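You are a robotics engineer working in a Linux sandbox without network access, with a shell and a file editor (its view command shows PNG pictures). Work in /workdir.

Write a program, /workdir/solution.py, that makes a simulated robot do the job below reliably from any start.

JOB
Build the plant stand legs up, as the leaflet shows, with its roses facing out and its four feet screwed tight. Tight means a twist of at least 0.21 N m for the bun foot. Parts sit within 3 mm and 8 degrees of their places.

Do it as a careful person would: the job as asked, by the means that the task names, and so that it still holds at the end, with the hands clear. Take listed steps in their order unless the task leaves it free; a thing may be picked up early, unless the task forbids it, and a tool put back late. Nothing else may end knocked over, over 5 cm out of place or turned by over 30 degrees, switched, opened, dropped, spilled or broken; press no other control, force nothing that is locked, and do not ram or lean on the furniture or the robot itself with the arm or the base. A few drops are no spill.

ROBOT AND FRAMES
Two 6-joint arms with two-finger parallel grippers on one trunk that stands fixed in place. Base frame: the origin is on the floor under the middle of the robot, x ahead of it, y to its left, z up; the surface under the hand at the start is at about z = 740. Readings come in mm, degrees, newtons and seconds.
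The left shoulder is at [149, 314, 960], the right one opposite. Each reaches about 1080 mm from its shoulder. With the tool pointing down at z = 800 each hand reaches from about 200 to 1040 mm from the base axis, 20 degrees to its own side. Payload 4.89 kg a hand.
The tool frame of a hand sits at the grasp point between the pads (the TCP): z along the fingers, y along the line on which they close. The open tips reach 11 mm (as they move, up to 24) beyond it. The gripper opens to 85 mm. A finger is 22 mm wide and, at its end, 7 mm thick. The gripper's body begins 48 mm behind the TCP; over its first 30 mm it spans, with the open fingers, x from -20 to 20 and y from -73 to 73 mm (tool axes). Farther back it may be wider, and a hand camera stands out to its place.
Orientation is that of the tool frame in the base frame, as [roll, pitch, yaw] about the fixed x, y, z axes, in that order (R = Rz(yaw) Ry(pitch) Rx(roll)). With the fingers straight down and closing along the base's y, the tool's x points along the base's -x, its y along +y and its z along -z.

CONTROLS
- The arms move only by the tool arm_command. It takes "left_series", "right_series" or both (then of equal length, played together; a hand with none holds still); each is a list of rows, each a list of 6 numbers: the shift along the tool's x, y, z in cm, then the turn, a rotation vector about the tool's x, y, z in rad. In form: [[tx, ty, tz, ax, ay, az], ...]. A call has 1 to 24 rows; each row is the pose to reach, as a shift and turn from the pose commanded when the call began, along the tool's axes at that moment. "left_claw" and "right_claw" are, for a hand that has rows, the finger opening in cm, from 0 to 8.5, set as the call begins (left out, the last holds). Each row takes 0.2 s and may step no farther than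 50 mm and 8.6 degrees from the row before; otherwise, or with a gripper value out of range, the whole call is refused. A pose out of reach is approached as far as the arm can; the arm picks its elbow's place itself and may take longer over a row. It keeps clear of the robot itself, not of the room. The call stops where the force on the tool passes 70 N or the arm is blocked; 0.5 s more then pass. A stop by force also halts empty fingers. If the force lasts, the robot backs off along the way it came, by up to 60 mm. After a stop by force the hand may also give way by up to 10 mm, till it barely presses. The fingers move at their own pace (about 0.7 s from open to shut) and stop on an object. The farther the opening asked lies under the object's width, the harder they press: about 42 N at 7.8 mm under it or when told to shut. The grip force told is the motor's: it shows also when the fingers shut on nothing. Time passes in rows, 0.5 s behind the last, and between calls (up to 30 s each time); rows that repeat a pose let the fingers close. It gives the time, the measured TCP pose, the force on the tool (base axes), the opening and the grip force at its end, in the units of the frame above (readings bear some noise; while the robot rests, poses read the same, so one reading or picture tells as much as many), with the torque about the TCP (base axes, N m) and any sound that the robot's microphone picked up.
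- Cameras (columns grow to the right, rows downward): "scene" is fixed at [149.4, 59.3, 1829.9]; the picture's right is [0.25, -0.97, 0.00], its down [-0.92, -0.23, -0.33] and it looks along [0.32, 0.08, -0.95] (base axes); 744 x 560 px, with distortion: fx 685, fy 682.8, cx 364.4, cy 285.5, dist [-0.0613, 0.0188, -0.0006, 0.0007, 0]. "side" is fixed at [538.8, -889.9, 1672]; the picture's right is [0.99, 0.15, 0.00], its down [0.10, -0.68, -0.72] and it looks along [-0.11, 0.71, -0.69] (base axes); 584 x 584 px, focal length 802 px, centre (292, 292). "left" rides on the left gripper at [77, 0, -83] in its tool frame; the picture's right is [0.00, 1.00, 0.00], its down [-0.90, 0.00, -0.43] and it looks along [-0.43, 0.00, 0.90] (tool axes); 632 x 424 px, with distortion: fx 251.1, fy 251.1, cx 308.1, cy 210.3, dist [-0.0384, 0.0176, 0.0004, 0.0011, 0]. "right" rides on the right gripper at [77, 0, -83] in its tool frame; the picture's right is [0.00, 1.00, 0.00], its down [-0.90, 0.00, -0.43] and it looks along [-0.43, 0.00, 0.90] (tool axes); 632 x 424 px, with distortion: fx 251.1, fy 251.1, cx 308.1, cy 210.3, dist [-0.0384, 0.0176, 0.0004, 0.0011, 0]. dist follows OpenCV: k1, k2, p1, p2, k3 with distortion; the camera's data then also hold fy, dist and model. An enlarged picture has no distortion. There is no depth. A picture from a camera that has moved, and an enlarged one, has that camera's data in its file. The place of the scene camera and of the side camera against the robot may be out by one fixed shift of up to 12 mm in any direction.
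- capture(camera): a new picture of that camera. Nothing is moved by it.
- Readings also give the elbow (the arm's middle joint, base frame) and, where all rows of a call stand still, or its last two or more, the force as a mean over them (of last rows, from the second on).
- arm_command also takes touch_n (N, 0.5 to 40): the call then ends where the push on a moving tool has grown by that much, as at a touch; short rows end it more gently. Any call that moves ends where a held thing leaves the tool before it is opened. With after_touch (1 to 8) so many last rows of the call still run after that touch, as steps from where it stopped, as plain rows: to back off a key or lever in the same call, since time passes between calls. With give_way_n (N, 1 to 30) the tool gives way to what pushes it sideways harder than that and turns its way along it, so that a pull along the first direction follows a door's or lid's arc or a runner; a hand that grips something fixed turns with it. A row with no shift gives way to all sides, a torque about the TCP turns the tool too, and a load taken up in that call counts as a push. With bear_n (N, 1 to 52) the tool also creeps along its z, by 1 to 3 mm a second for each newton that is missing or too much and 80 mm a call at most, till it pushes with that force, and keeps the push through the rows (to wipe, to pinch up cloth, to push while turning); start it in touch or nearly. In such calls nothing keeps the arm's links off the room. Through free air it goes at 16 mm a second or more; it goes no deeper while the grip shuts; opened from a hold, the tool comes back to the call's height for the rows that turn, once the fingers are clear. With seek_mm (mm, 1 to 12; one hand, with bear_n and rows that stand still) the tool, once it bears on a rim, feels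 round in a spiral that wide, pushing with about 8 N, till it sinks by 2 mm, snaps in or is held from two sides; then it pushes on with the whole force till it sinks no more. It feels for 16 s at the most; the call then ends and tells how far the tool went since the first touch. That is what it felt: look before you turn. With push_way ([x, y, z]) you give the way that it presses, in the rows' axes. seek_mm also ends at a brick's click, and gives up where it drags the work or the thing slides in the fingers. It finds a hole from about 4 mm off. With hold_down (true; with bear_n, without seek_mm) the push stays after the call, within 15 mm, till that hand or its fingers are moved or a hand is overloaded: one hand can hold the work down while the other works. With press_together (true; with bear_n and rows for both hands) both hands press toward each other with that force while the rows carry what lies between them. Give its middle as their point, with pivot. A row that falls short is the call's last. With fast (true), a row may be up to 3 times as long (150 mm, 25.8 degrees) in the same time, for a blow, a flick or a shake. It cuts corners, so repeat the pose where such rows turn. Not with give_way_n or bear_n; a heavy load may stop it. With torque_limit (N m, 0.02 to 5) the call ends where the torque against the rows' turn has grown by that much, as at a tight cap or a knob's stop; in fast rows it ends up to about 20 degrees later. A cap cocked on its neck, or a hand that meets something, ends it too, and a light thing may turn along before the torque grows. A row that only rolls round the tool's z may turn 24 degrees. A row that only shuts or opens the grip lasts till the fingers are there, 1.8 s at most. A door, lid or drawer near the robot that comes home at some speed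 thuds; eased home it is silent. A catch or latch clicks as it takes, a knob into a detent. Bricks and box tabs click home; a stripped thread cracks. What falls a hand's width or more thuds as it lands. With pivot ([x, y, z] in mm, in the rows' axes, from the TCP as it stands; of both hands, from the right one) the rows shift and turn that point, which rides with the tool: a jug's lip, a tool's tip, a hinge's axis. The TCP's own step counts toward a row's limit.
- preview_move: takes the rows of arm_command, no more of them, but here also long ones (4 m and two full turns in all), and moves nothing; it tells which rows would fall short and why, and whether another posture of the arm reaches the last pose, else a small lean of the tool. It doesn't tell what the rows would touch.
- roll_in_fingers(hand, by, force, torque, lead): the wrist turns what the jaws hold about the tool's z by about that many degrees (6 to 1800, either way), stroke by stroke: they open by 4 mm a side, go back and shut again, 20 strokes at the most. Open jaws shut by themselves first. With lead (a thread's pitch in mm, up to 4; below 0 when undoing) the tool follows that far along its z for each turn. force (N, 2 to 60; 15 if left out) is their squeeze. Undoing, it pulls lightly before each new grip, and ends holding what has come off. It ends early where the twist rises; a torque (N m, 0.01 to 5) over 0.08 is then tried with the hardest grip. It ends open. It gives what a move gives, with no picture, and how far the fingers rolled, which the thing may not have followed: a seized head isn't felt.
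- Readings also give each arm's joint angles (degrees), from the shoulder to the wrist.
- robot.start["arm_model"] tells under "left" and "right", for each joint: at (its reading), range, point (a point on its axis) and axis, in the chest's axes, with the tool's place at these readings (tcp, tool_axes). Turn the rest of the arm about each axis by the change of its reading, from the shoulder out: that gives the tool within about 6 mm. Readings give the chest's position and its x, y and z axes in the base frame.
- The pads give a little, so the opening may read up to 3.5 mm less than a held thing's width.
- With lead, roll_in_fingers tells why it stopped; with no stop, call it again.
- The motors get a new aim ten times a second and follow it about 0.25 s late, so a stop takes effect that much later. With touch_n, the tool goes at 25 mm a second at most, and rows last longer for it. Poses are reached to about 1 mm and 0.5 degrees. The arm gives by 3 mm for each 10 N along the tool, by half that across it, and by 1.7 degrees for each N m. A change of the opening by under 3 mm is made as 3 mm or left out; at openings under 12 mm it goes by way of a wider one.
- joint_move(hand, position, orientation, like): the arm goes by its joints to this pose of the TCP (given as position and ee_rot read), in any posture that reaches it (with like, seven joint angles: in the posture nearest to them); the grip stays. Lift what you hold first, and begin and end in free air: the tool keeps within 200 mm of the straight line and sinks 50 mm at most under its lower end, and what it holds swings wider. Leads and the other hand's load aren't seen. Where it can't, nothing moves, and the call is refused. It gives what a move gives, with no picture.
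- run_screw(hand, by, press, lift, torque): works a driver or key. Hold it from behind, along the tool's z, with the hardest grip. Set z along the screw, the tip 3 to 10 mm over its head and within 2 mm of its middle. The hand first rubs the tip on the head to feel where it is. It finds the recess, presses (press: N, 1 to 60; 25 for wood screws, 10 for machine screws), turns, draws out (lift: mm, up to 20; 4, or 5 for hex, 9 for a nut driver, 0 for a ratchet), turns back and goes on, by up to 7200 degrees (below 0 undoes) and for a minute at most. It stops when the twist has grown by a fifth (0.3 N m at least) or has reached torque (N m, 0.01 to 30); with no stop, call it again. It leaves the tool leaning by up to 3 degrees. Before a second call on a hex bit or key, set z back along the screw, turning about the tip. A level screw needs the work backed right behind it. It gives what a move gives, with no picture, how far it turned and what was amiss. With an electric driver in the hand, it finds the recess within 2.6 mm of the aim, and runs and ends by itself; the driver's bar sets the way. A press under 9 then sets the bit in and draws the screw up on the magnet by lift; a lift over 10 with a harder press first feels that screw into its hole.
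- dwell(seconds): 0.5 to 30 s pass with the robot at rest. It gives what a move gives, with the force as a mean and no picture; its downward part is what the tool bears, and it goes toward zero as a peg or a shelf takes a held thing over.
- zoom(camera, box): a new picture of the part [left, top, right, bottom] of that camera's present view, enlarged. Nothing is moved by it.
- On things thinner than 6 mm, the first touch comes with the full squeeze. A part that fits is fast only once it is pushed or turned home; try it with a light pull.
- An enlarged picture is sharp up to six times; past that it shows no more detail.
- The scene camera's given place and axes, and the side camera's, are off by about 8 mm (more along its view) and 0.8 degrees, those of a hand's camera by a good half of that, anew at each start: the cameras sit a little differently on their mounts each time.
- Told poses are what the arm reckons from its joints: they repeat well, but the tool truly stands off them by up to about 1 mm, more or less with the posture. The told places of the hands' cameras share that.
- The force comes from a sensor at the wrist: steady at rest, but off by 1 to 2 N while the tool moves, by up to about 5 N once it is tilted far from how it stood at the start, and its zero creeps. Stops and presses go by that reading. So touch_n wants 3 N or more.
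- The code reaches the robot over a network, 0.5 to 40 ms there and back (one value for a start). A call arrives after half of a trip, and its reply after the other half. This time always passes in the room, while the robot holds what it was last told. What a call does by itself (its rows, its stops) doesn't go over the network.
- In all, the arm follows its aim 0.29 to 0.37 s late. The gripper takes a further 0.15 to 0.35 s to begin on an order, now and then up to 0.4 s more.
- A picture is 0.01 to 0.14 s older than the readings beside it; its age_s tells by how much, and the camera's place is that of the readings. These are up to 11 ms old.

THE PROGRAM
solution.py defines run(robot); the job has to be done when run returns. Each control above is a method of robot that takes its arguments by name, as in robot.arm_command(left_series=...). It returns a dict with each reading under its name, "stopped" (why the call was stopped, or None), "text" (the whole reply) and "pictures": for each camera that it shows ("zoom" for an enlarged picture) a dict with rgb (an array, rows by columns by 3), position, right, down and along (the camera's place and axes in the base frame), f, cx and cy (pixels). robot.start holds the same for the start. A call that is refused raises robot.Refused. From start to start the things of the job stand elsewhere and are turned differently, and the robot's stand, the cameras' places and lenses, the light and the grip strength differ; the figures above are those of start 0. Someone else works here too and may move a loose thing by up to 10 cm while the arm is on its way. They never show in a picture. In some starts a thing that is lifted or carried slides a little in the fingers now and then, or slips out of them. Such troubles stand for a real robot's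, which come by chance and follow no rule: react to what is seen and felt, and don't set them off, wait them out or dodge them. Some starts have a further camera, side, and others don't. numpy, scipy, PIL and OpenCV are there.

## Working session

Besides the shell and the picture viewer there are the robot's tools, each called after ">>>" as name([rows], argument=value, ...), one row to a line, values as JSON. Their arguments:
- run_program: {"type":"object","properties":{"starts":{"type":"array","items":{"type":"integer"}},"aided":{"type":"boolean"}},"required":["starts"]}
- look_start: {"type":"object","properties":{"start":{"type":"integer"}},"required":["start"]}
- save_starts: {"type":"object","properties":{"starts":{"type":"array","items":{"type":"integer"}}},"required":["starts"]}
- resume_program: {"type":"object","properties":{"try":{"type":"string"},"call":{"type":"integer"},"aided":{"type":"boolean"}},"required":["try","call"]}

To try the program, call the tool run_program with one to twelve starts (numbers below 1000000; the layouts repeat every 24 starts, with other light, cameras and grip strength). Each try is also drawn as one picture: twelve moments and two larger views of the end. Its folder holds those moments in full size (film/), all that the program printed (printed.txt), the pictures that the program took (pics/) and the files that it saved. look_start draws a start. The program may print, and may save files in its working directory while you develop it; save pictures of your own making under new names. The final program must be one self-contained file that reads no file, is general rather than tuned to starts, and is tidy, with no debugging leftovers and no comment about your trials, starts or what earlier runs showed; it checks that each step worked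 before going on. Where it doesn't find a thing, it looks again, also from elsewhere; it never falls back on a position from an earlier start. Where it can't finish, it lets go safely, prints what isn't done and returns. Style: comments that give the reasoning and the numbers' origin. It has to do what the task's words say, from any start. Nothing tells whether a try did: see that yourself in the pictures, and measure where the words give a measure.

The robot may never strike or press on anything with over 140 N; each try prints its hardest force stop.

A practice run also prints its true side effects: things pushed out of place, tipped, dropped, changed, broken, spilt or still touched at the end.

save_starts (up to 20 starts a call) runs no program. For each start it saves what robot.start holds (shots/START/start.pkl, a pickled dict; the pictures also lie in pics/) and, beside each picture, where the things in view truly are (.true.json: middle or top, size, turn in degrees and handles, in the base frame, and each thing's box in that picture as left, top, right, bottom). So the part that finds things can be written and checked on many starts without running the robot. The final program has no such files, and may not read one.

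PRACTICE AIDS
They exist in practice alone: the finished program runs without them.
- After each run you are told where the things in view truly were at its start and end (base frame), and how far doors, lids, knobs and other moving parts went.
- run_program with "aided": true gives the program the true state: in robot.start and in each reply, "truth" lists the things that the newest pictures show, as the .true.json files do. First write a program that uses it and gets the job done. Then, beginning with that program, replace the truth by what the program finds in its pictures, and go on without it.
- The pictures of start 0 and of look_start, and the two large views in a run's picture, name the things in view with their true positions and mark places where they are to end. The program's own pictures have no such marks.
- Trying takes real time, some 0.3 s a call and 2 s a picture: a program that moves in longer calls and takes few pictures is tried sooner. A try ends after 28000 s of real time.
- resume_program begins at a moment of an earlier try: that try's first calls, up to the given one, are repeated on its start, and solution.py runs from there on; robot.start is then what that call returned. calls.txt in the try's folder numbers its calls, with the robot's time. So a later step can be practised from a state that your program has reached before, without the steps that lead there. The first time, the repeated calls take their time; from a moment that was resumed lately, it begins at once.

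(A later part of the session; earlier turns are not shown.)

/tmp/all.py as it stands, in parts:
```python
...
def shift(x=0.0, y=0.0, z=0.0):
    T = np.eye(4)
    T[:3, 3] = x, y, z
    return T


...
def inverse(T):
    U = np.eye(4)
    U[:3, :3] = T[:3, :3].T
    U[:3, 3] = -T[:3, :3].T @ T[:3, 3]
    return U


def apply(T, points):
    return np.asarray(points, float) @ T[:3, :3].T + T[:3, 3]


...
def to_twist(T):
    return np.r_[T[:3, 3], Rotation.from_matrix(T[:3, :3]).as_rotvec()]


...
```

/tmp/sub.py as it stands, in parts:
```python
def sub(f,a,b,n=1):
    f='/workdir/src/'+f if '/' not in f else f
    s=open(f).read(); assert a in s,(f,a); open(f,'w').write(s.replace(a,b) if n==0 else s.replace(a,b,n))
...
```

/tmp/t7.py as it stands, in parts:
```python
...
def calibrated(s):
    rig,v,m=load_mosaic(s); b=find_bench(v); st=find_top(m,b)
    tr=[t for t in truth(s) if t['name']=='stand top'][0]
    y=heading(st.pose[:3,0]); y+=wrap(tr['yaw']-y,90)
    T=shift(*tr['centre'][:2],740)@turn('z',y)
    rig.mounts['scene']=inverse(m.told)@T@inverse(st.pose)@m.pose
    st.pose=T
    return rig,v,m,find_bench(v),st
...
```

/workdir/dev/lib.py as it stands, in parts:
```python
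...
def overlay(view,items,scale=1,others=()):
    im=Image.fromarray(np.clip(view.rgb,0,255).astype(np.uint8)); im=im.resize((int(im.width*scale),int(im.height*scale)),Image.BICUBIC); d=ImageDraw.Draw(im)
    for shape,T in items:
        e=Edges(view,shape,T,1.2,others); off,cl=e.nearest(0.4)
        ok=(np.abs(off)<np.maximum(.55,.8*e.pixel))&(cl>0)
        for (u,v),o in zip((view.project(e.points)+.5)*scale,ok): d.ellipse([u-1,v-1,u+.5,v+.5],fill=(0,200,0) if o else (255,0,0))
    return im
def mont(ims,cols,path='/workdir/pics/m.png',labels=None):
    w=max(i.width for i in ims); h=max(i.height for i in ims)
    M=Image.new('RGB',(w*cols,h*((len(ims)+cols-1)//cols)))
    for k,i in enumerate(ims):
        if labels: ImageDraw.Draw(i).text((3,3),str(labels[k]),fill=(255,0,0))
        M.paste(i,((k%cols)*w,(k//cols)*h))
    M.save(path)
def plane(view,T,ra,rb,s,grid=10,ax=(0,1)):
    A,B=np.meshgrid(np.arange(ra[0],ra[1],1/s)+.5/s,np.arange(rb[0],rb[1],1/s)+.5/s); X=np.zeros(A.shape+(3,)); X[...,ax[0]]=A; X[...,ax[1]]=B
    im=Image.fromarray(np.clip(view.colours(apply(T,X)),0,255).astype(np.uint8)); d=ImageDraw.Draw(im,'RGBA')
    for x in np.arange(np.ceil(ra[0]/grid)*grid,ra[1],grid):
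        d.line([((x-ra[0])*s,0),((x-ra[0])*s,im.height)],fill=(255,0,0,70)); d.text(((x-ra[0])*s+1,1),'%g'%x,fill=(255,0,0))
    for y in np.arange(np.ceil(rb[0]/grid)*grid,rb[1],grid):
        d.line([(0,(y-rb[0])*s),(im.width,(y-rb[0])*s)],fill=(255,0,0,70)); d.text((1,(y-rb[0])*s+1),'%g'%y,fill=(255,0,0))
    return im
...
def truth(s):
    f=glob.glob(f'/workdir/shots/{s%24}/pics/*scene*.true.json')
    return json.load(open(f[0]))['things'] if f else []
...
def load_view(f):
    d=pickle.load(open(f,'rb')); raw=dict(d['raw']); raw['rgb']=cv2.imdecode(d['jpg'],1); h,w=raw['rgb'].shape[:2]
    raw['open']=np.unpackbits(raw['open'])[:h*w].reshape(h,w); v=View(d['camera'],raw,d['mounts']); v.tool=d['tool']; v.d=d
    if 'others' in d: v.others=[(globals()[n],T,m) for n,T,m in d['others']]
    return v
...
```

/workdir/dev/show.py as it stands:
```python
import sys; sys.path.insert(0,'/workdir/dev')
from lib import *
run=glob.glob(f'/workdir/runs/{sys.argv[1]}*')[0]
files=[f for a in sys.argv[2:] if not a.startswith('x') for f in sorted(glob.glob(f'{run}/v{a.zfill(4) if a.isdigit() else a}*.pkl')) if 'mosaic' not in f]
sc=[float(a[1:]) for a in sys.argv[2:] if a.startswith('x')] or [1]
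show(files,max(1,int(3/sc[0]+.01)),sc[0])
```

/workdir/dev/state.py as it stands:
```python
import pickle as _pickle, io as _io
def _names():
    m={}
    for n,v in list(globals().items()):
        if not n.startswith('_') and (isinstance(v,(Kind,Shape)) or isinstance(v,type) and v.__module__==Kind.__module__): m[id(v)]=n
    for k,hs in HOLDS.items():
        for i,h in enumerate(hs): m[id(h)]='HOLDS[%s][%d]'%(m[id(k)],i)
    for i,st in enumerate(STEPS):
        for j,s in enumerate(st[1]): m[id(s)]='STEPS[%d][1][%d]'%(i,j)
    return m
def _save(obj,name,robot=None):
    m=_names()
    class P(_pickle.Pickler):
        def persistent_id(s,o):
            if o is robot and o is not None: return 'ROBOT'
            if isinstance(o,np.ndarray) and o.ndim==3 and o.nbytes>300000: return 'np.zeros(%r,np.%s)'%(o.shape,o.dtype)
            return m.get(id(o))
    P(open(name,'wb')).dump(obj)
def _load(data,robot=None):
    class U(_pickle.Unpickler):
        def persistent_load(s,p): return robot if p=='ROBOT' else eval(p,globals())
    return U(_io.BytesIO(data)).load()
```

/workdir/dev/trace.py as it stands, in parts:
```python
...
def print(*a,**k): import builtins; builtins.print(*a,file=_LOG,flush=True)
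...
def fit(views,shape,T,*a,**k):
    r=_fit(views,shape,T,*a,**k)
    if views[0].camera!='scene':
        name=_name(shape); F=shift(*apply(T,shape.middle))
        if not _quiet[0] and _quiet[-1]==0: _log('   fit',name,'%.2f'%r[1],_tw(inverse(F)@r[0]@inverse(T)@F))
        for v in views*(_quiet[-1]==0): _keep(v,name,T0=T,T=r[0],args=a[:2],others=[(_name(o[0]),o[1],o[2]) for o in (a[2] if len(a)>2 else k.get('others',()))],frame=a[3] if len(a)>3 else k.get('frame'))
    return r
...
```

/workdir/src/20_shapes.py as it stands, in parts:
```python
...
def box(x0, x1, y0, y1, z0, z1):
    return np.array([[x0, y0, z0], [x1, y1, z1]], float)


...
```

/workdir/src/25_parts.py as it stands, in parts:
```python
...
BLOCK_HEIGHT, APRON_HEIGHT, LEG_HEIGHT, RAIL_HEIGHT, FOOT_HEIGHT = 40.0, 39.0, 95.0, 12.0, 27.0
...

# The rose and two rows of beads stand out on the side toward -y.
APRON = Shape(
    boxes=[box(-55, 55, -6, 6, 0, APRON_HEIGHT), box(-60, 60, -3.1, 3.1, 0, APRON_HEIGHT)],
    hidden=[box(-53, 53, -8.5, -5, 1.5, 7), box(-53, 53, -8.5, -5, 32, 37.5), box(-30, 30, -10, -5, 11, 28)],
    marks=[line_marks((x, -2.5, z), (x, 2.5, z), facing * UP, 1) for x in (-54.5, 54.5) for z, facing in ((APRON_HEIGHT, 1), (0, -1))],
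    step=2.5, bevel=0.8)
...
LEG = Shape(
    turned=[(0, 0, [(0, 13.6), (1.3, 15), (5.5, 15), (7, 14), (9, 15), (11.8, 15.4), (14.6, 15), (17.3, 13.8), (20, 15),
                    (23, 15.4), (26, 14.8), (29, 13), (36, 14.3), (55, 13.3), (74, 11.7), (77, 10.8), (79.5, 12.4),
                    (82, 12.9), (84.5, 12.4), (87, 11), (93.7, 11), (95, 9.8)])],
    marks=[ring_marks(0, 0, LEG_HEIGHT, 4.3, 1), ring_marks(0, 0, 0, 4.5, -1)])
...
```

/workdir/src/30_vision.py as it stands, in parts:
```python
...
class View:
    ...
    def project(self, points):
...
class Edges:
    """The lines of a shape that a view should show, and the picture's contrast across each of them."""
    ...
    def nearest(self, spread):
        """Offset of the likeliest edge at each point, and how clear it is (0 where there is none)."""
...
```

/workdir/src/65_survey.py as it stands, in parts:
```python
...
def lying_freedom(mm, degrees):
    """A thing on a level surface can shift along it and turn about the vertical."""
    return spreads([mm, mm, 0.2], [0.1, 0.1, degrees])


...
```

```bash
cd /workdir; cat dev/lib.py; cat runs/018_start5/log.txt; cat /tmp/t7.py; cat /tmp/t9.py; cat /tmp/sub.py
```

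```text
import glob,os,sys,pickle,time,json
def source(upto='99'):
    return ''.join(open(f).read() for f in sorted(glob.glob('/workdir/src/*.py')) if os.path.basename(f)[:2]<=upto)
exec(compile(source(),'all','exec'))
open('/tmp/all.py','w').write(source())
from PIL import Image, ImageDraw
def overlay(view,items,scale=1,others=()):
    im=Image.fromarray(np.clip(view.rgb,0,255).astype(np.uint8)); im=im.resize((int(im.width*scale),int(im.height*scale)),Image.BICUBIC); d=ImageDraw.Draw(im)
    for shape,T in items:
        e=Edges(view,shape,T,1.2,others); off,cl=e.nearest(0.4)
        ok=(np.abs(off)<np.maximum(.55,.8*e.pixel))&(cl>0)
        for (u,v),o in zip((view.project(e.points)+.5)*scale,ok): d.ellipse([u-1,v-1,u+.5,v+.5],fill=(0,200,0) if o else (255,0,0))
    return im
def mont(ims,cols,path='/workdir/pics/m.png',labels=None):
    w=max(i.width for i in ims); h=max(i.height for i in ims)
    M=Image.new('RGB',(w*cols,h*((len(ims)+cols-1)//cols)))
    for k,i in enumerate(ims):
        if labels: ImageDraw.Draw(i).text((3,3),str(labels[k]),fill=(255,0,0))
        M.paste(i,((k%cols)*w,(k//cols)*h))
    M.save(path)
def plane(view,T,ra,rb,s,grid=10,ax=(0,1)):
    A,B=np.meshgrid(np.arange(ra[0],ra[1],1/s)+.5/s,np.arange(rb[0],rb[1],1/s)+.5/s); X=np.zeros(A.shape+(3,)); X[...,ax[0]]=A; X[...,ax[1]]=B
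    im=Image.fromarray(np.clip(view.colours(apply(T,X)),0,255).astype(np.uint8)); d=ImageDraw.Draw(im,'RGBA')
    for x in np.arange(np.ceil(ra[0]/grid)*grid,ra[1],grid):
        d.line([((x-ra[0])*s,0),((x-ra[0])*s,im.height)],fill=(255,0,0,70)); d.text(((x-ra[0])*s+1,1),'%g'%x,fill=(255,0,0))
    for y in np.arange(np.ceil(rb[0]/grid)*grid,rb[1],grid):
        d.line([(0,(y-rb[0])*s),(im.width,(y-rb[0])*s)],fill=(255,0,0,70)); d.text((1,(y-rb[0])*s+1),'%g'%y,fill=(255,0,0))
    return im
np.set_printoptions(suppress=True,precision=2,linewidth=160)
from scipy.spatial import cKDTree
def dimfit(groups,make,P,free,poses,mounts,cams=(),spreadseq=(1.0,.7,.5,.4,.3,.3,.3),zfree=.3,others=(),tilt=1e-6):
    """groups: list of (views sharing one slack, [pose index...]); make(**P)->Shape"""
    P=dict(P); nv=len(groups); cams=list(cams)
    iD=0; iC=len(free); iV=iC+6*len(cams); iT=iV+6*nv; N=iT+6*len(poses)
    doubt=np.r_[[2.]*len(free),np.tile(spreads([5]*3,[1]*3),len(cams)),np.tile(spreads([.2]*3,[.03]*3),nv),np.tile(spreads([20,20,zfree],[tilt,tilt,20]),len(poses))]
    total=np.zeros(N)
    for sp in spreadseq:
        S=make(**P); Sd=[make(**{**P,k:P[k]+.01}) for k in free]
        H=np.diag(doubt**-2); g=-total/doubt**2; res=[]
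        for gi,(vs,idx) in enumerate(groups):
            for v in vs:
                for j in idx:
                    T=poses[j]; e=Edges(v,S,T,2.5*sp,others)
                    if not len(e.points): continue
                    o,w=e.equations(sp); J=np.zeros((len(o),N)); eye=apply(inverse(T),v.eye)
                    for k,s in enumerate(Sd):
                        q=apply(T,s.lines(eye)[0]); d,i=cKDTree(q).query(e.points); J[:,k]=np.where(d<.05,np.sum((q[i]-e.points)*e.across,1)/.01,0)
                    J[:,iV+6*gi:iV+6*gi+6]=-e.slopes(v.pose)
                    if v.camera in cams: k=iC+6*cams.index(v.camera); J[:,k:k+6]=-e.slopes(v.pose)
                    J[:,iT+6*j:iT+6*j+6]=e.slopes(shift(*T[:3,3]))
                    H+=J.T@(J*w[:,None]); g+=J.T@(o*w); res+=list(o[w>1])
        st=np.linalg.solve(H,g); total+=st
        for k,n in enumerate(free): P[n]+=st[k]
        for k,c in enumerate(cams): mounts[c]=mounts[c]@from_twist(st[iC+6*k:iC+6*k+6])
        for gi,(vs,idx) in enumerate(groups):
            for v in vs: v.slack=v.slack@from_twist(st[iV+6*gi:iV+6*gi+6])
        for j in range(len(poses)):
            F=shift(*poses[j][:3,3]); poses[j]=F@from_twist(st[iT+6*j:iT+6*j+6])@inverse(F)@poses[j]
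    sd=np.sqrt(np.diag(np.linalg.inv(H)))
    print({k:'%.2f+-%.2f'%(P[k],sd[i]) for i,k in enumerate(free)},'rms %.3f'%np.std(res),len(res))
    return P
def mosaics():
    out={}
    for f in sorted(glob.glob('/workdir/runs/*/mosaic.pkl')):
        out[int(f.split('start')[1].split('/')[0])]=f
    return dict(sorted(out.items()))
def truth(s):
    f=glob.glob(f'/workdir/shots/{s%24}/pics/*scene*.true.json')
    return json.load(open(f[0]))['things'] if f else []
class Fake:
    def __init__(s,st): s.start=st
def rig_for(s,reading=None):
    rig=Rig(Fake(pickle.load(open(f'/workdir/shots/{s%24}/start.pkl','rb'))))
    if reading: rig.reading.update(reading)
    return rig
def load_mosaic(s):
    d=pickle.load(open(mosaics()[s],'rb')); rig=rig_for(s,d['reading']); m=d['mosaic']
    if 'open' not in m: m['open']=cv2.erode((m['rgb'].max(-1)>0).astype(np.uint8),np.ones((9,9),np.uint8))
    return rig,rig._view('scene',d['scene']),rig._view('scene',m)
def load_view(f):
    d=pickle.load(open(f,'rb')); raw=dict(d['raw']); raw['rgb']=cv2.imdecode(d['jpg'],1); h,w=raw['rgb'].shape[:2]
    raw['open']=np.unpackbits(raw['open'])[:h*w].reshape(h,w); v=View(d['camera'],raw,d['mounts']); v.tool=d['tool']; v.d=d
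    if 'others' in d: v.others=[(globals()[n],T,m) for n,T,m in d['others']]
    return v
def load_site(f):
    d=pickle.load(open(f,'rb')); s=int(f.split('start')[1].split('/')[0].split('_')[0]); rig=rig_for(s,d['reading']); rig.mounts.update(d['mounts'])
    site=Site(d['bench']); site.doubt=0; site.seen=d['seen']; site.clutter=[(Shape(hidden=b),T,m) for b,T,m in d['clutter']]
    K={k.name:k for k in (TOP,PEGS,RACKS,SHEET)+PARTS}
    for n,T,seat,sup in d['things']: t=Thing(K[n],T,sup); t.seat=seat; site.things.append(t)
    return rig,site
def show(files,cols=3,scale=1,path='/workdir/pics/m.png'):
    """fit files; those of one picture are drawn together"""
    by={}
    for f in files: by.setdefault(f.rsplit('_',1)[0],[]).append(f)
    ims=[]
    for k,fs in by.items():
        vs=[load_view(f) for f in fs]; ims.append(overlay(vs[0],[(globals()[f.rsplit('_',1)[1][:-4].split('.')[0]],v.d['T']) for f,v in zip(fs,vs) if 'T' in v.d],scale))
    mont(ims,cols,path,labels=[k.split('/')[-1] for k in by])
exec(open('/workdir/dev/state.py').read())
def state(run,n=None):
    fs=sorted(glob.glob(f'/workdir/runs/{run}*/state*.pkl')); f=fs[0] if n is None else fs[-1] if n<0 else [f for f in fs if int(f[-8:-4])<=n][-1]
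    return _load(open(f,'rb').read())[0]
   1 c170 PICK apron [489.  37. 761.] left lean 0 cost 0.4
   4 c172    fit APRON 0.46 [ 2.1 -0.3  0.1 -0.1  0.   0.6]
   4 c172 TROUBLE the apron is no longer where it was
the apron is no longer where it was
  14 c182 survey missing {} clutter 4
  16 c182 PICK apron [489.  37. 761.] left lean 0 cost 0.4
  21 c184    fit APRON 0.63 [ 1.1 -0.5  0.1 -0.   0.  -0.3]
  39 c193    held 0.93 [ 2.8 -0.1  1.7  0.3]
  42 c195    fit APRON 0.92 [ 0.2 -0.5 -0.  -1.1  0.  -0.2]
  43 c196    fit STAND 0.81 [-0.2 -0.2  0.  -0.  -0.   0.1]
  43 c197    fit BLOCK 0.99 [ 0.4 -0.2 -0.  -0.  -0.   0.3]
  44 c198    fit BLOCK 1.00 [-0.2 -0.1  0.1  0.  -0.  -0.1]
   mouth False False -7.8 [ 0.   0.1 -0.2]
  59 c209    held 0.65 [0.2 0.4 0.1 0. ]
  63 c211    fit APRON 0.85 [-0.  -0.1  0.  -0.1  0.1  0. ]
   down False -0.1 [ 0.  -0.4  0. ]
  68 c217    fit STAND 0.69 [-0.3  0.1  0.1 -0.  -0.   0. ]
  69 c218    fit APRON 0.98 [ 1.2 -0.3 -2.7  0.  -0.  -0.4]
  70 c218 PICK apron [637.  59. 767.] left lean 0 cost 0.4
  74 c220    fit APRON 0.56 [ 0.5  0.4  0.1 -0.1  0.  -0.9]
  86 c229    held 0.93 [ 1.1 -0.1  0.3 -0.1]
  88 c231    fit APRON 0.87 [-0.3 -0.2  0.3  0.3  0.1  0. ]
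  89 c232    fit STAND 0.82 [ 0.5  0.  -0.  -0.  -0.  -0.1]
  89 c233    fit BLOCK 0.99 [ 0.  -0.4  0.   0.  -0.   0. ]
  90 c234    fit BLOCK 0.95 [ 0.2 -0.2  0.   0.  -0.  -0.3]
   mouth False False -8.2 [ 0.   0.4 -0.3]
 102 c245    held 0.54 [ 3.2  1.  -8.5  2.5]
 104 c247    fit APRON 0.82 [-0.5 -0.   0.9  0.1 -1.3  0. ]
   down False 0.4 [-0.4  0.5  0.3]
 110 c253    fit STAND 0.76 [ 0.   0.4  0.  -0.  -0.   0.1]
 111 c254    fit APRON 0.91 [ 0.8 -0.8 -3.8  0.  -0.   0.1]
 111 c254 PICK apron [706.  47. 767.] left lean 0 cost 0.4
 114 c256    fit APRON 0.70 [ 0.6  1.   0.1 -0.1  0.  -0.2]
 123 c264    held 0.88 [-0.2 -1.  -0.2 -0.3]
 125 c266    fit APRON 0.90 [ 0.4 -0.3 -0.2 -0.  -0.5 -0. ]
 126 c267    fit STAND 0.69 [-0.1  0.2  0.   0.   0.  -0.1]
 126 c268    fit BLOCK 0.97 [-0.1 -0.7  0.   0.   0.  -1. ]
 127 c269    fit BLOCK 0.96 [-0.  -1.4  0.1  0.   0.  -0.7]
   mouth False False -8.4 [-0.2  0.3 -0.1]
 139 c278    held 0.29 [-0.  -0.1 -8.  -7. ]
 139 c278 TROUBLE the apron is not to be seen between the fingers
the apron is not to be seen between the fingers
 156 c291 survey missing {} clutter 4
 156 c291 set down at [592. 415. 741.]
 163 c293    held 0.92 [1.2 0.4 1.4 3.1]
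 165 c295    fit APRON 0.84 [-0.2  0.5  0.4 -0.5  0.   0.3]
 172 c301 PICK apron [593. 413. 761.] left lean 0 cost 0.0
 174 c303    fit APRON 0.42 [-0.3 -1.6 -0.   0.  -0.   1.1]
 174 c303 TROUBLE the apron is no longer where it was
the apron is no longer where it was
Traceback (most recent call last):
  File "solution.py", line 2267, in run
    b.build()
    ~~~~~~~^^
  File "solution.py", line 2145, in build
    self.advance(*step)
    ~~~~~~~~~~~~^^^^^^^
  File "solution.py", line 2226, in g
    r=f(self,*a,**k)
  File "solution.py", line 2123, in advance
    if self.pick(part, pick):
       ~~~~~~~~~^^^^^^^^^^^^
  File "solution.py", line 2226, in g
    r=f(self,*a,**k)
  File "solution.py", line 1885, in pick
    raise Trouble(f"the {part.kind.name} is no longer where it was")
<run_path>.Trouble: the apron is no longer where it was

 174 c303 end cpu 20
import sys; sys.path.insert(0,'/workdir/dev')
from lib import *
ims=[]; S=[int(a) for a in sys.argv[1:]] or list(mosaics())
def calibrated(s):
    rig,v,m=load_mosaic(s); b=find_bench(v); st=find_top(m,b)
    tr=[t for t in truth(s) if t['name']=='stand top'][0]
    y=heading(st.pose[:3,0]); y+=wrap(tr['yaw']-y,90)
    T=shift(*tr['centre'][:2],740)@turn('z',y)
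    rig.mounts['scene']=inverse(m.told)@T@inverse(st.pose)@m.pose
    st.pose=T
    return rig,v,m,find_bench(v),st
if __name__=='__main__':
  for s in S:
    rig,v,m,b,st=calibrated(s); t=time.time()
    top=TopView(m,b); known=[find_leaflet(top),st]; top.blank(known[0]); top.blank(st); W={k:k.count for k in (TOP,PEGS,RACKS)+PARTS}
    find_things(top,[PEGS,RACKS],known,W); t1=time.time()
    find_things(top,PARTS,known,W); cl=find_clutter(top)
    print(s,'%.1f %.1f'%(t1-t,time.time()-t1),{k.name[-5:]:[round(x.support,2) for x in known if x.kind is k] for k in (SHEET,TOP,PEGS,RACKS)+PARTS})
    bad=[]
    for tr in truth(s):
        c=np.array(tr['centre']); x=min(known,key=lambda x:norm(x.middle-c)); d=x.middle-c
        dy=wrap(heading(x.pose[:3,0])-tr['yaw'],180 if x.kind is RAILS else 360) if x.kind in (BLOCKS,APRONS,RAILS) else 0
        dt=np.degrees(np.arccos(np.clip(x.pose[2,2],-1,1)))-tr['tilt']
        if norm(d)>4 or abs(dy)>4 or abs(dt)>5: bad.append((tr['name'],d.round(),round(dy),round(dt)))
    print('   ',bad,[c[0].boxes[0].T.round().astype(int).ravel().tolist() for c in cl if c[0].boxes[0][1,1]>-900])
    im=overlay(m,[(x.shape,x.pose) for x in known]); ims.append(im.resize((im.width*2//(2 if len(S)==1 else 4),im.height*2//(2 if len(S)==1 else 4)),Image.LANCZOS))
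  mont(ims[:4],2 if len(S)>1 else 1,labels=S)
import sys; sys.path.insert(0,'/workdir/dev'); sys.path.insert(0,'/tmp')
from t7 import *
def site_for(s):
    rig,v,m,b,st=calibrated(s); site=Site(b); site.things=[st]; site.doubt=0
    top=site.take_in(m,False); site.clutter=find_clutter(top); site.seen=top.seen
    return rig,site
def dry(rig,site):
    busy='left'; out=[]; t0=time.time()
    for kind,seats,n in STEPS:
        seats=[x for x in seats if not any(t.kind is kind and abs(t.seat[:3,0]@x[:3,0])>.9 and kind is RAILS for t in site.built_in())]
        tries=0
        while n and tries<8:
            tries+=1; t=time.time()
            if not site.loose(kind): out.append('NONE '+kind.name); break
            plan=Planner(rig,site).next_move(site.loose(kind),seats,busy)
            if not plan: out.append('FAIL %s %s'%(kind.name,[apply(inverse(site.bench),p.middle).round() for p in site.loose(kind)])); break
            part,pick,put,seat=plan; busy=pick.hand
            lean=np.degrees(np.arctan2(pick.hold.tool[2,0]*-1,abs(pick.hold.tool[2,2])*np.sign(-pick.hold.tool[2,2])))
            out.append('%s%s%s%d(%.0f,%.0f%s)%s'%('*' if seat is None else '',part.kind.name.split()[-1][0].upper(),busy[0],round(lean),pick.cost,put.cost,'e%d'%put.early if put.early else '', ' %.0fs'%(time.time()-t) if time.time()-t>2 else ''))
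            part.pose=put.pose
            if seat is not None:
                part.seat=seat; seats=[x for x in seats if x is not seat]; n-=1
    return ' '.join(out)+' T=%.0f'%(time.time()-t0)
if __name__=='__main__':
  for s in S:
    rig,site=site_for(s); print(s,{k.name:n for k,n in site.missing().items() if n},len(site.clutter),dry(rig,site),flush=True)
def sub(f,a,b,n=1):
    f='/workdir/src/'+f if '/' not in f else f
    s=open(f).read(); assert a in s,(f,a); open(f,'w').write(s.replace(a,b) if n==0 else s.replace(a,b,n))
def between(f,a,b,new):
    f='/workdir/src/'+f if '/' not in f else f
    s=open(f).read(); i=s.index(a); j=s.index(b,i+1) if b else len(s); open(f,'w').write(s[:i]+new+s[j:])
```

View /workdir/start0/pics/000_scene.png

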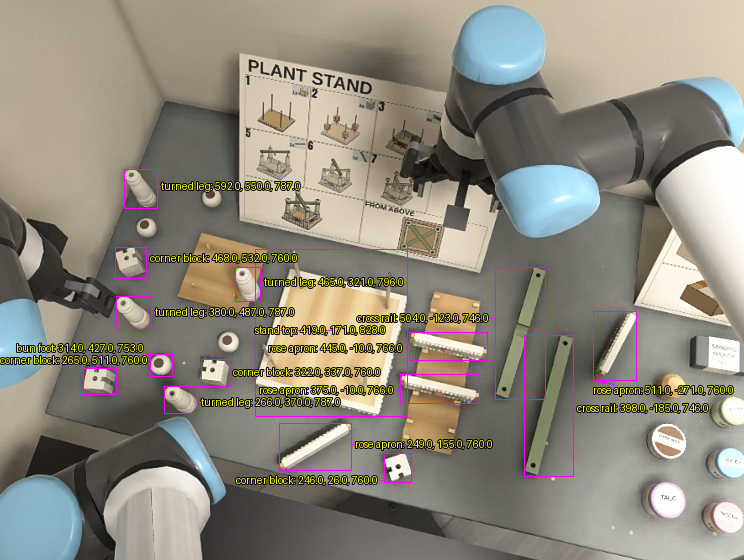

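```bash
cd /workdir; python3 dev/show.py 018 172 303 220 209 245 278 x1
```

```text
(no output)
```

View /workdir/pics/m.png

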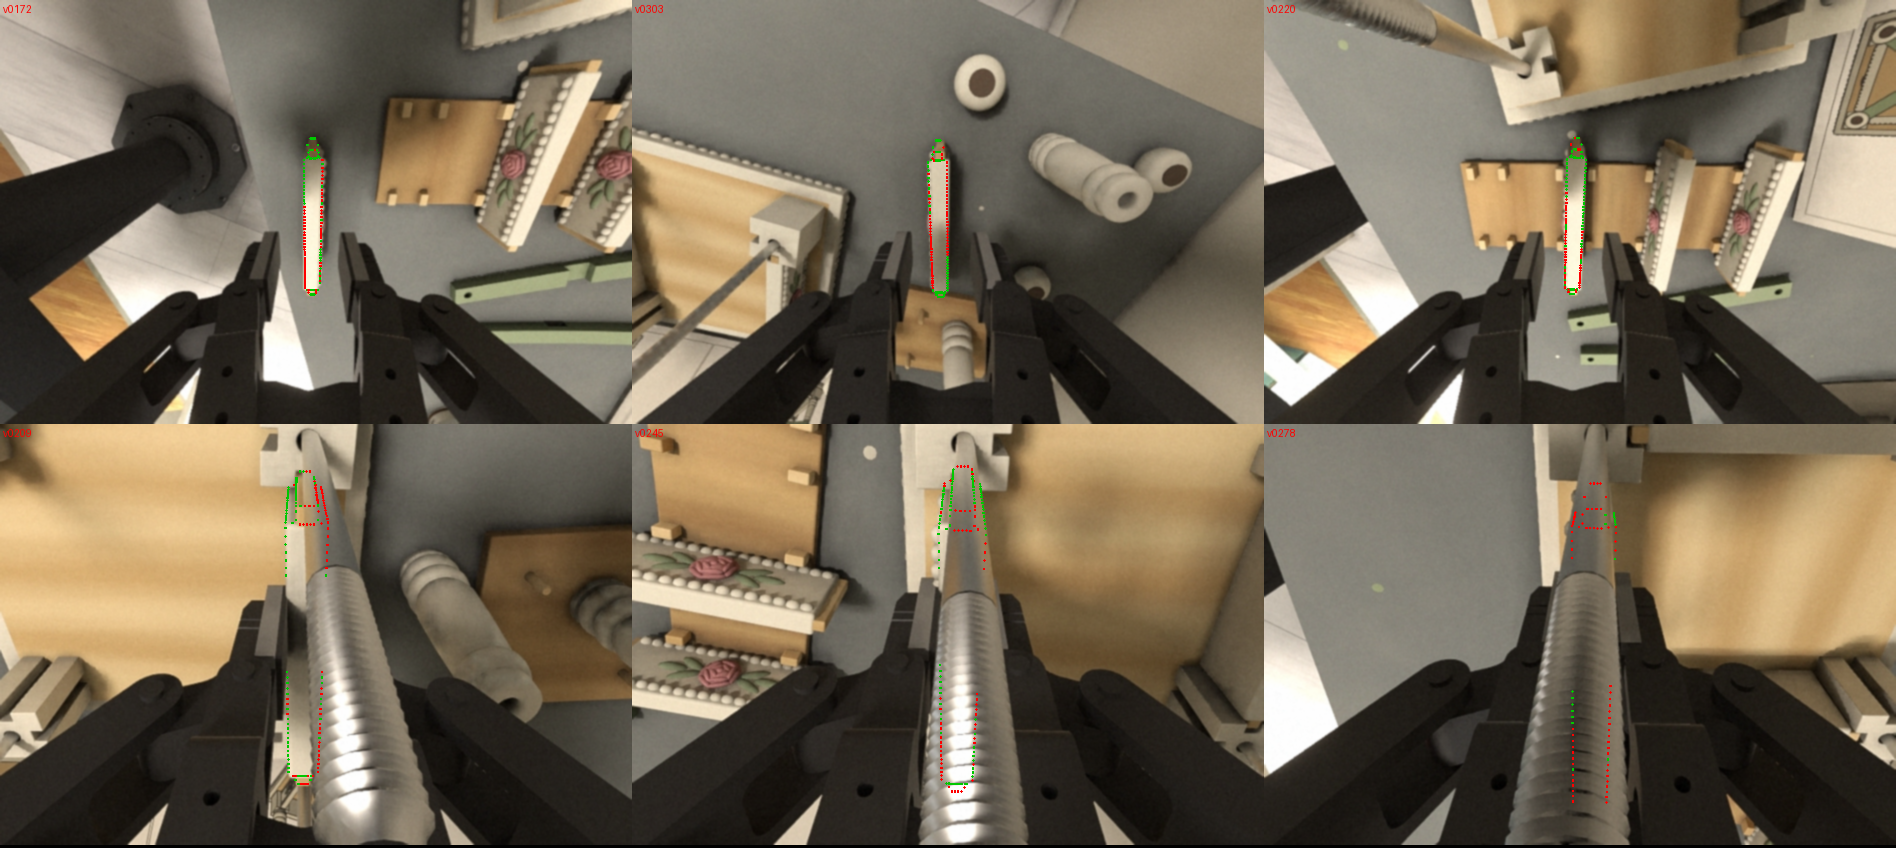

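```bash
cd /workdir; cat > /tmp/a1.py <<'E'
import sys; sys.path.insert(0,'/workdir/dev')
from lib import *
ims=[]
for n in (172,184,220,256,303):
    v=load_view(glob.glob(f'runs/018_start5/v{n:04d}_APRON.pkl')[0]); T=v.d['T']
    im=plane(v,T@shift(z=39),(-70,70),(-15,15),8,grid=6); ims.append(im)
    e=Edges(v,APRON,T,1.5,v.others); o,c=e.nearest(0.6); p=apply(inverse(T),e.points); a=e.across@T[:3,:3]
    for s in (-1,1):
        m=(np.abs(p[:,0])<52)&(p[:,1]*s>4)
        print(n,s,m.sum(),np.percentile(p[m,2],[0,50,100]),'out',np.percentile(o[m]*a[m,1]*s,[10,50,90]),'px',np.median(e.pixel))
mont(ims,1)
E
python3 /tmp/a1.py
```

```text
172 -1 40 [38.24 38.24 38.24] out [-0.72  0.63  1.2 ] px 0.7300560001419791
172 1 41 [38.22 38.22 38.22] out [-0.03  0.94  1.36] px 0.7300560001419791
184 -1 41 [38.24 38.24 38.24] out [-1.07  1.03  1.68] px 0.7309617783194146
184 1 41 [38.22 38.22 38.22] out [-0.04  0.15  0.29] px 0.7309617783194146
220 -1 41 [38.22 38.22 38.22] out [-0.52  0.69  1.21] px 0.7306669024952179
220 1 41 [38.24 38.24 38.24] out [-0.03  0.5   0.81] px 0.7306669024952179
256 -1 41 [38.22 38.22 38.22] out [-2.38  0.77  1.57] px 0.7314323405531197
256 1 41 [38.24 38.24 38.24] out [-0.08  0.07  0.2 ] px 0.7314323405531197
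303 -1 41 [38.25 38.25 38.25] out [-0.14  0.9   1.62] px 0.7300334076399901
303 1 41 [38.21 38.21 38.21] out [0.12 0.76 1.33] px 0.7300334076399901
```

View /workdir/pics/m.png

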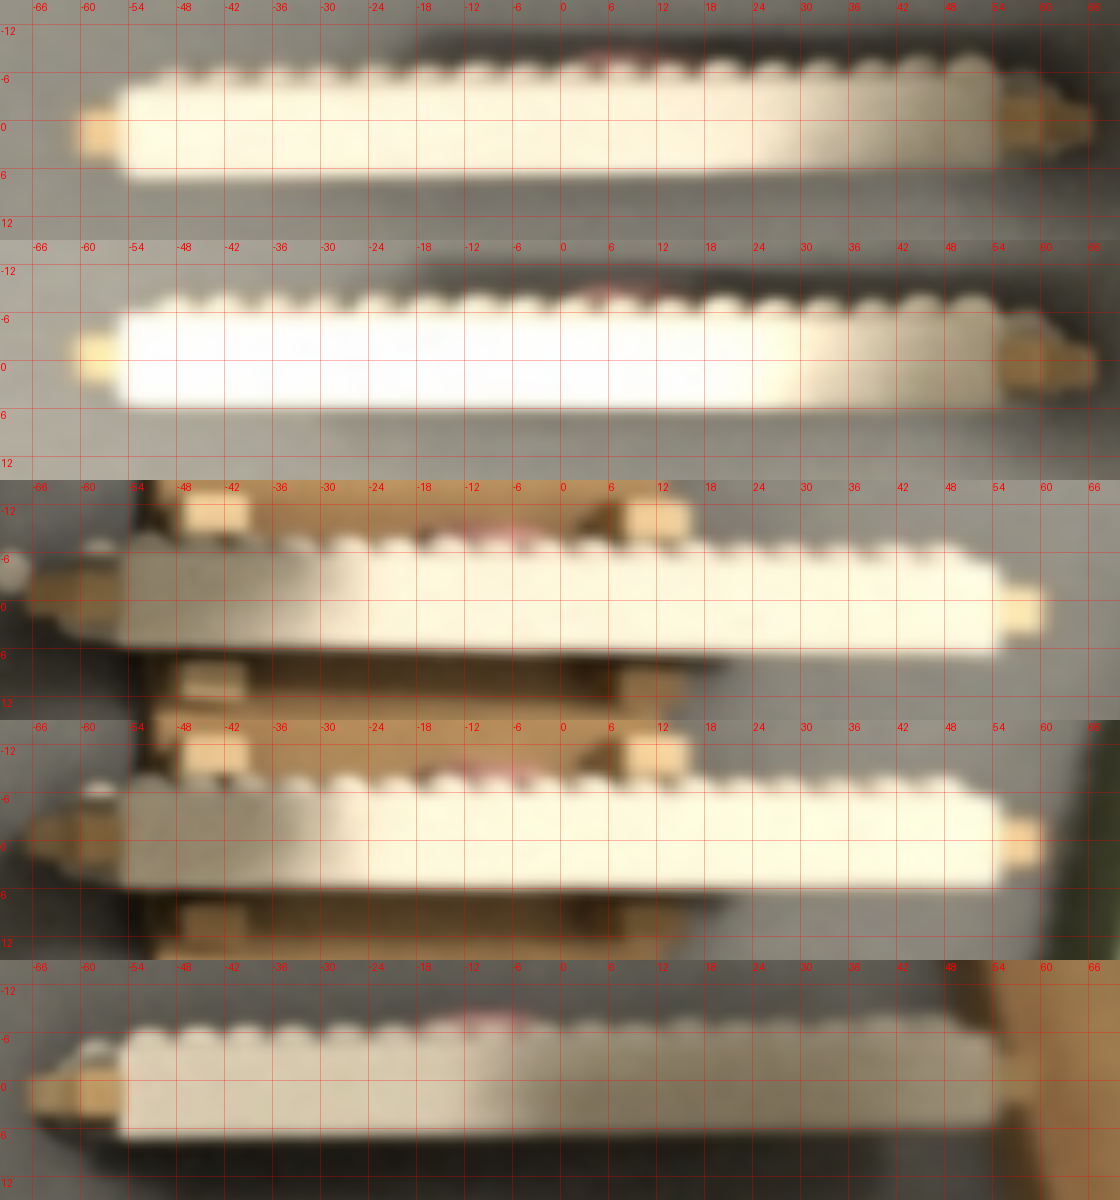

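```bash
cd /workdir; cat > /tmp/e1.py <<'E'
import sys; sys.path.insert(0,'/tmp')
from sub import *
sub('25_parts.py','''# The rose and two rows of beads stand out on the side toward -y.''','''# The rose and two rows of beads stand out on the side toward -y, where they blur the long edges.''')
sub('25_parts.py','''box(-53, 53, -8.5, -5, 1.5, 7), box(-53, 53, -8.5, -5, 32, 37.5),''','''box(-53, 53, -8, -5, 0, 7), box(-53, 53, -8, -5, 32, APRON_HEIGHT),''')
E
python3 /tmp/e1.py; cat > /tmp/a2.py <<'E'
import sys; sys.path.insert(0,'/workdir/dev')
from lib import *
for n in (172,184,220,256,303):
    v=load_view(glob.glob(f'runs/018_start5/v{n:04d}_APRON.pkl')[0]); T0=v.d['T0']
    T,s=fit([v],APRON,T0,*v.d['args'],v.others); print(n,round(s,2),to_twist(inverse(T0)@T)*[1,1,1,57,57,57])
E
python3 /tmp/a2.py; python3 /tmp/t7.py 2>&1 | cut -c1-420
```

```text
172 0.92 [ 0.01 -1.29  0.21  0.01  0.1  -0.29]
184 0.91 [-0.32 -1.05  0.13  0.    0.06 -0.25]
220 0.93 [-0.41  0.82  0.16  0.   -0.11 -0.34]
256 0.93 [-0.98  0.44  0.18  0.   -0.14 -0.27]
303 0.94 [-1.01 -0.64  0.04  0.   -0.05  0.39]
0 0.9 1.7 {'aflet': [0.62], 'top': [0.85], 'board': [0.73], 'rack': [0.72], 'block': [0.92, 0.95, 0.89, 0.94], 'apron': [0.91, 0.84, 0.75, 0.78], 'leg': [0.65, 0.66, 0.68, 0.64], ' rail': [0.63, 0.66], ' foot': [0.96, 0.99, 0.94, 0.99]}
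    [('corner block', array([0., 4., 0.]), -1, 0)] [[399, 597, -1000, -898, 0, 265]]
1 0.8 2.2 {'aflet': [0.72], 'top': [0.83], 'board': [0.53], 'rack': [0.77], 'block': [0.91, 0.94, 0.92, 0.96], 'apron': [0.57, 0.6, 0.65, 0.68], 'leg': [0.58, 0.62, 0.6, 0.54], ' rail': [0.63, 0.63], ' foot': [1.0, 1.0, 1.0, 1.0]}
    [('rose apron', array([-4.,  2., -0.]), -1, 0), ('turned leg', array([6., 0., 1.]), 0, 0), ('turned leg', array([ 7., -1.,  1.]), 0, 0), ('rose apron', array([-6.,  1., -0.]), 0, 0), ('turned leg', array([ 4., -1.,  1.]), 0, 0), ('cross rail', array([-5., -1.,  0.]), -1, 0), ('cross rail', array([-6.,  1.,  0.]), -1, 0), ('bun foot', array([3., 2., 0.]), 0, 0)] []
4 0.8 2.0 {'aflet': [0.48], 'top': [0.81], 'board': [0.5], 'rack': [0.57], 'block': [0.93, 0.88, 0.89, 0.9], 'apron': [0.69, 0.78, 0.57, 0.75], 'leg': [0.54, 0.67, 0.45], ' rail': [0.78, 0.69], ' foot': [0.96, 0.99, 0.96, 1.0]}
    [('turned leg', array([4., 3., 0.]), 0, -1), ('turned leg', array([-71.,  17., -27.]), 113, 0)] [[204, 240, -229, -204, 0, 65]]
5 0.7 1.6 {'aflet': [0.81], 'top': [0.82], 'board': [0.52], 'rack': [0.64], 'block': [0.88, 0.88, 0.93, 0.9], 'apron': [0.88, 0.91, 0.86, 0.52], 'leg': [0.52, 0.51, 0.53, 0.59], ' rail': [0.72, 0.67], ' foot': [1.0, 1.0, 1.0, 0.98]}
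    [('rose apron', array([147.,  21.,   6.]), 180, 0), ('turned leg', array([4., 3., 1.]), 0, 0), ('bun foot', array([2., 5., 0.]), 0, 0)] [[6, 36, -666, -553, 0, 65]]
6 0.8 1.7 {'aflet': [0.65], 'top': [0.88], 'board': [0.49], 'rack': [0.47], 'block': [0.83, 0.9, 0.83, 0.91], 'apron': [0.7, 0.77, 0.76, 0.55], 'leg': [0.69, 0.57, 0.57, 0.55], ' rail': [0.84, 0.71], ' foot': [1.0, 0.95, 1.0, 0.93]}
    [('turned leg', array([0., 5., 0.]), 0, -1), ('turned leg', array([-1.,  6.,  1.]), 0, 0), ('corner block', array([5., 6., 0.]), 0, 0), ('rose apron', array([ 3., -3., -0.]), 0, 0), ('cross rail', array([ 0., -5., -0.]), 0, 0), ('cross rail', array([-0., -6.,  0.]), 0, 0), ('bun foot', array([3., 6., 0.]), 0, 0)] []
8 0.7 1.6 {'aflet': [0.83], 'top': [0.91], 'board': [0.8], 'rack': [0.52], 'block': [0.97, 0.95, 0.8, 0.81], 'apron': [0.75, 0.81, 0.77, 0.7], 'leg': [0.57, 0.5, 0.44, 0.49], ' rail': [0.85, 0.67], ' foot': [1.0, 1.0, 1.0, 0.99]}
    [] []
10 1.0 1.6 {'aflet': [0.69], 'top': [0.87], 'board': [0.7], 'rack': [0.49], 'block': [0.91, 0.98, 1.0, 0.86], 'apron': [0.79, 0.99, 0.81, 0.77], 'leg': [0.57, 0.64, 0.62, 0.56], ' rail': [0.95, 0.9], ' foot': [1.0, 0.99, 1.0, 1.0]}
    [] [[399, 566, -1000, -894, 0, 265]]
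17 0.9 1.5 {'aflet': [0.72], 'top': [0.83], 'board': [0.71], 'rack': [0.62], 'block': [0.95, 0.87, 0.94, 0.85], 'apron': [1.0, 0.89, 0.88, 0.63], 'leg': [0.71, 0.7, 0.71, 0.69], ' rail': [1.0, 0.99], ' foot': [0.95, 0.96, 0.98, 0.98]}
    [] [[400, 597, -1000, -892, 0, 265]]
19 0.8 1.8 {'aflet': [0.66], 'top': [0.82], 'board': [0.83], 'rack': [0.5], 'block': [0.94, 0.87, 0.95, 0.89], 'apron': [0.8, 0.67, 0.75, 0.68], 'leg': [0.51, 0.45, 0.51, 0.54], ' rail': [0.83, 0.85], ' foot': [0.96, 1.0, 0.95, 0.94]}
    [] [[393, 564, -1000, -898, 0, 265]]
21 0.7 2.0 {'aflet': [0.52], 'top': [0.84], 'board': [0.32], 'rack': [0.36], 'block': [0.92, 0.98, 0.82, 0.87], 'apron': [0.84, 0.84, 0.83, 0.65], 'leg': [0.64, 0.65, 0.67, 0.54], ' rail': [0.9, 0.69], ' foot': [0.8, 0.88, 0.89, 0.92]}
    [('turned leg', array([-0., -5.,  0.]), 0, 0), ('bun foot', array([-1., -4.,  0.]), 0, 0)] [[402, 522, -944, -886, 0, 265]]
23 0.9 2.1 {'aflet': [0.54], 'top': [0.79], 'board': [0.47], 'rack': [0.6], 'block': [0.97, 0.86, 0.92, 1.0], 'apron': [0.94, 0.8, 0.92, 0.81], 'leg': [0.59, 0.55, 0.68, 0.54], ' rail': [0.8, 0.77], ' foot': [0.94, 0.89, 1.0, 0.92]}
    [] [[399, 597, -1000, -894, 0, 265]]
```

```bash
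cd /workdir; python3 /tmp/t7.py 4 5 >/dev/null 2>&1
```

```text
(no output)
```

View /workdir/pics/m.png

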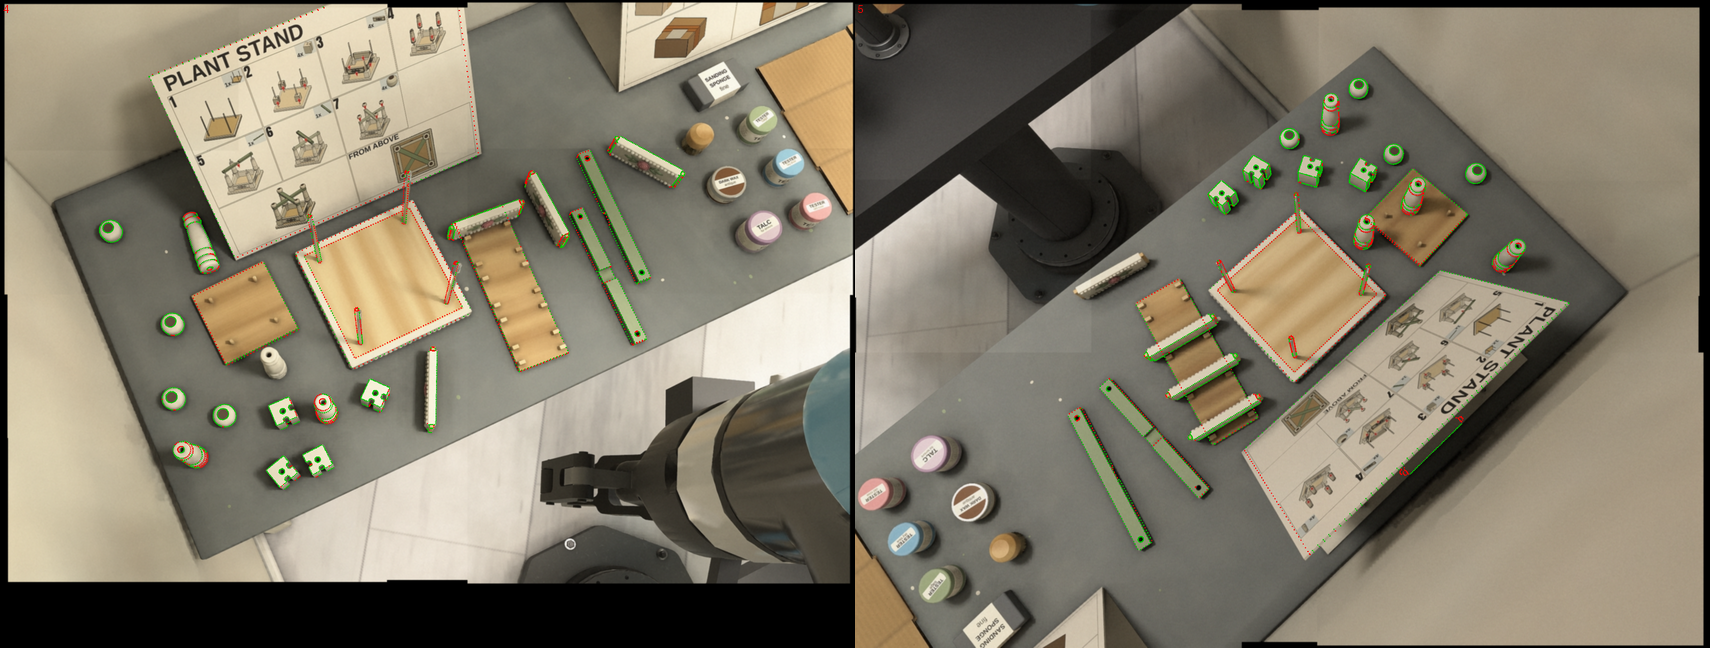

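```bash
cd /workdir; cat > /tmp/a3.py <<'E'
import sys; sys.path.insert(0,'/workdir/dev'); sys.path.insert(0,'/tmp')
from t7 import *
ims=[]; labels=[]
for s in (4,8,19):
    rig,v,m,b,st=calibrated(s)
    for tr in truth(s):
        if tr['name']!='turned leg' or tr['tilt']>20: continue
        T=shift(*np.array(tr['centre'])-[0,0,47.5]); T,sup=fit([m],LEG,T,lying_freedom(4,6),7)
        uv=m.project(apply(T,LEG.middle)); im=overlay(m,[(LEG,T)],1)
        w=copy.copy(m); u0,v0=np.int32(uv-50); w.rgb=m.rgb[v0:v0+100,u0:u0+100]; w.open=m.open[v0:v0+100,u0:u0+100]; w.centre=m.centre-[u0,v0]
        ims.append(overlay(w,[(LEG,T)],4)); labels.append('%d %.2f'%(s,sup))
mont(ims,4,labels=labels)
E
python3 /tmp/a3.py
```

```text
(no output)
```

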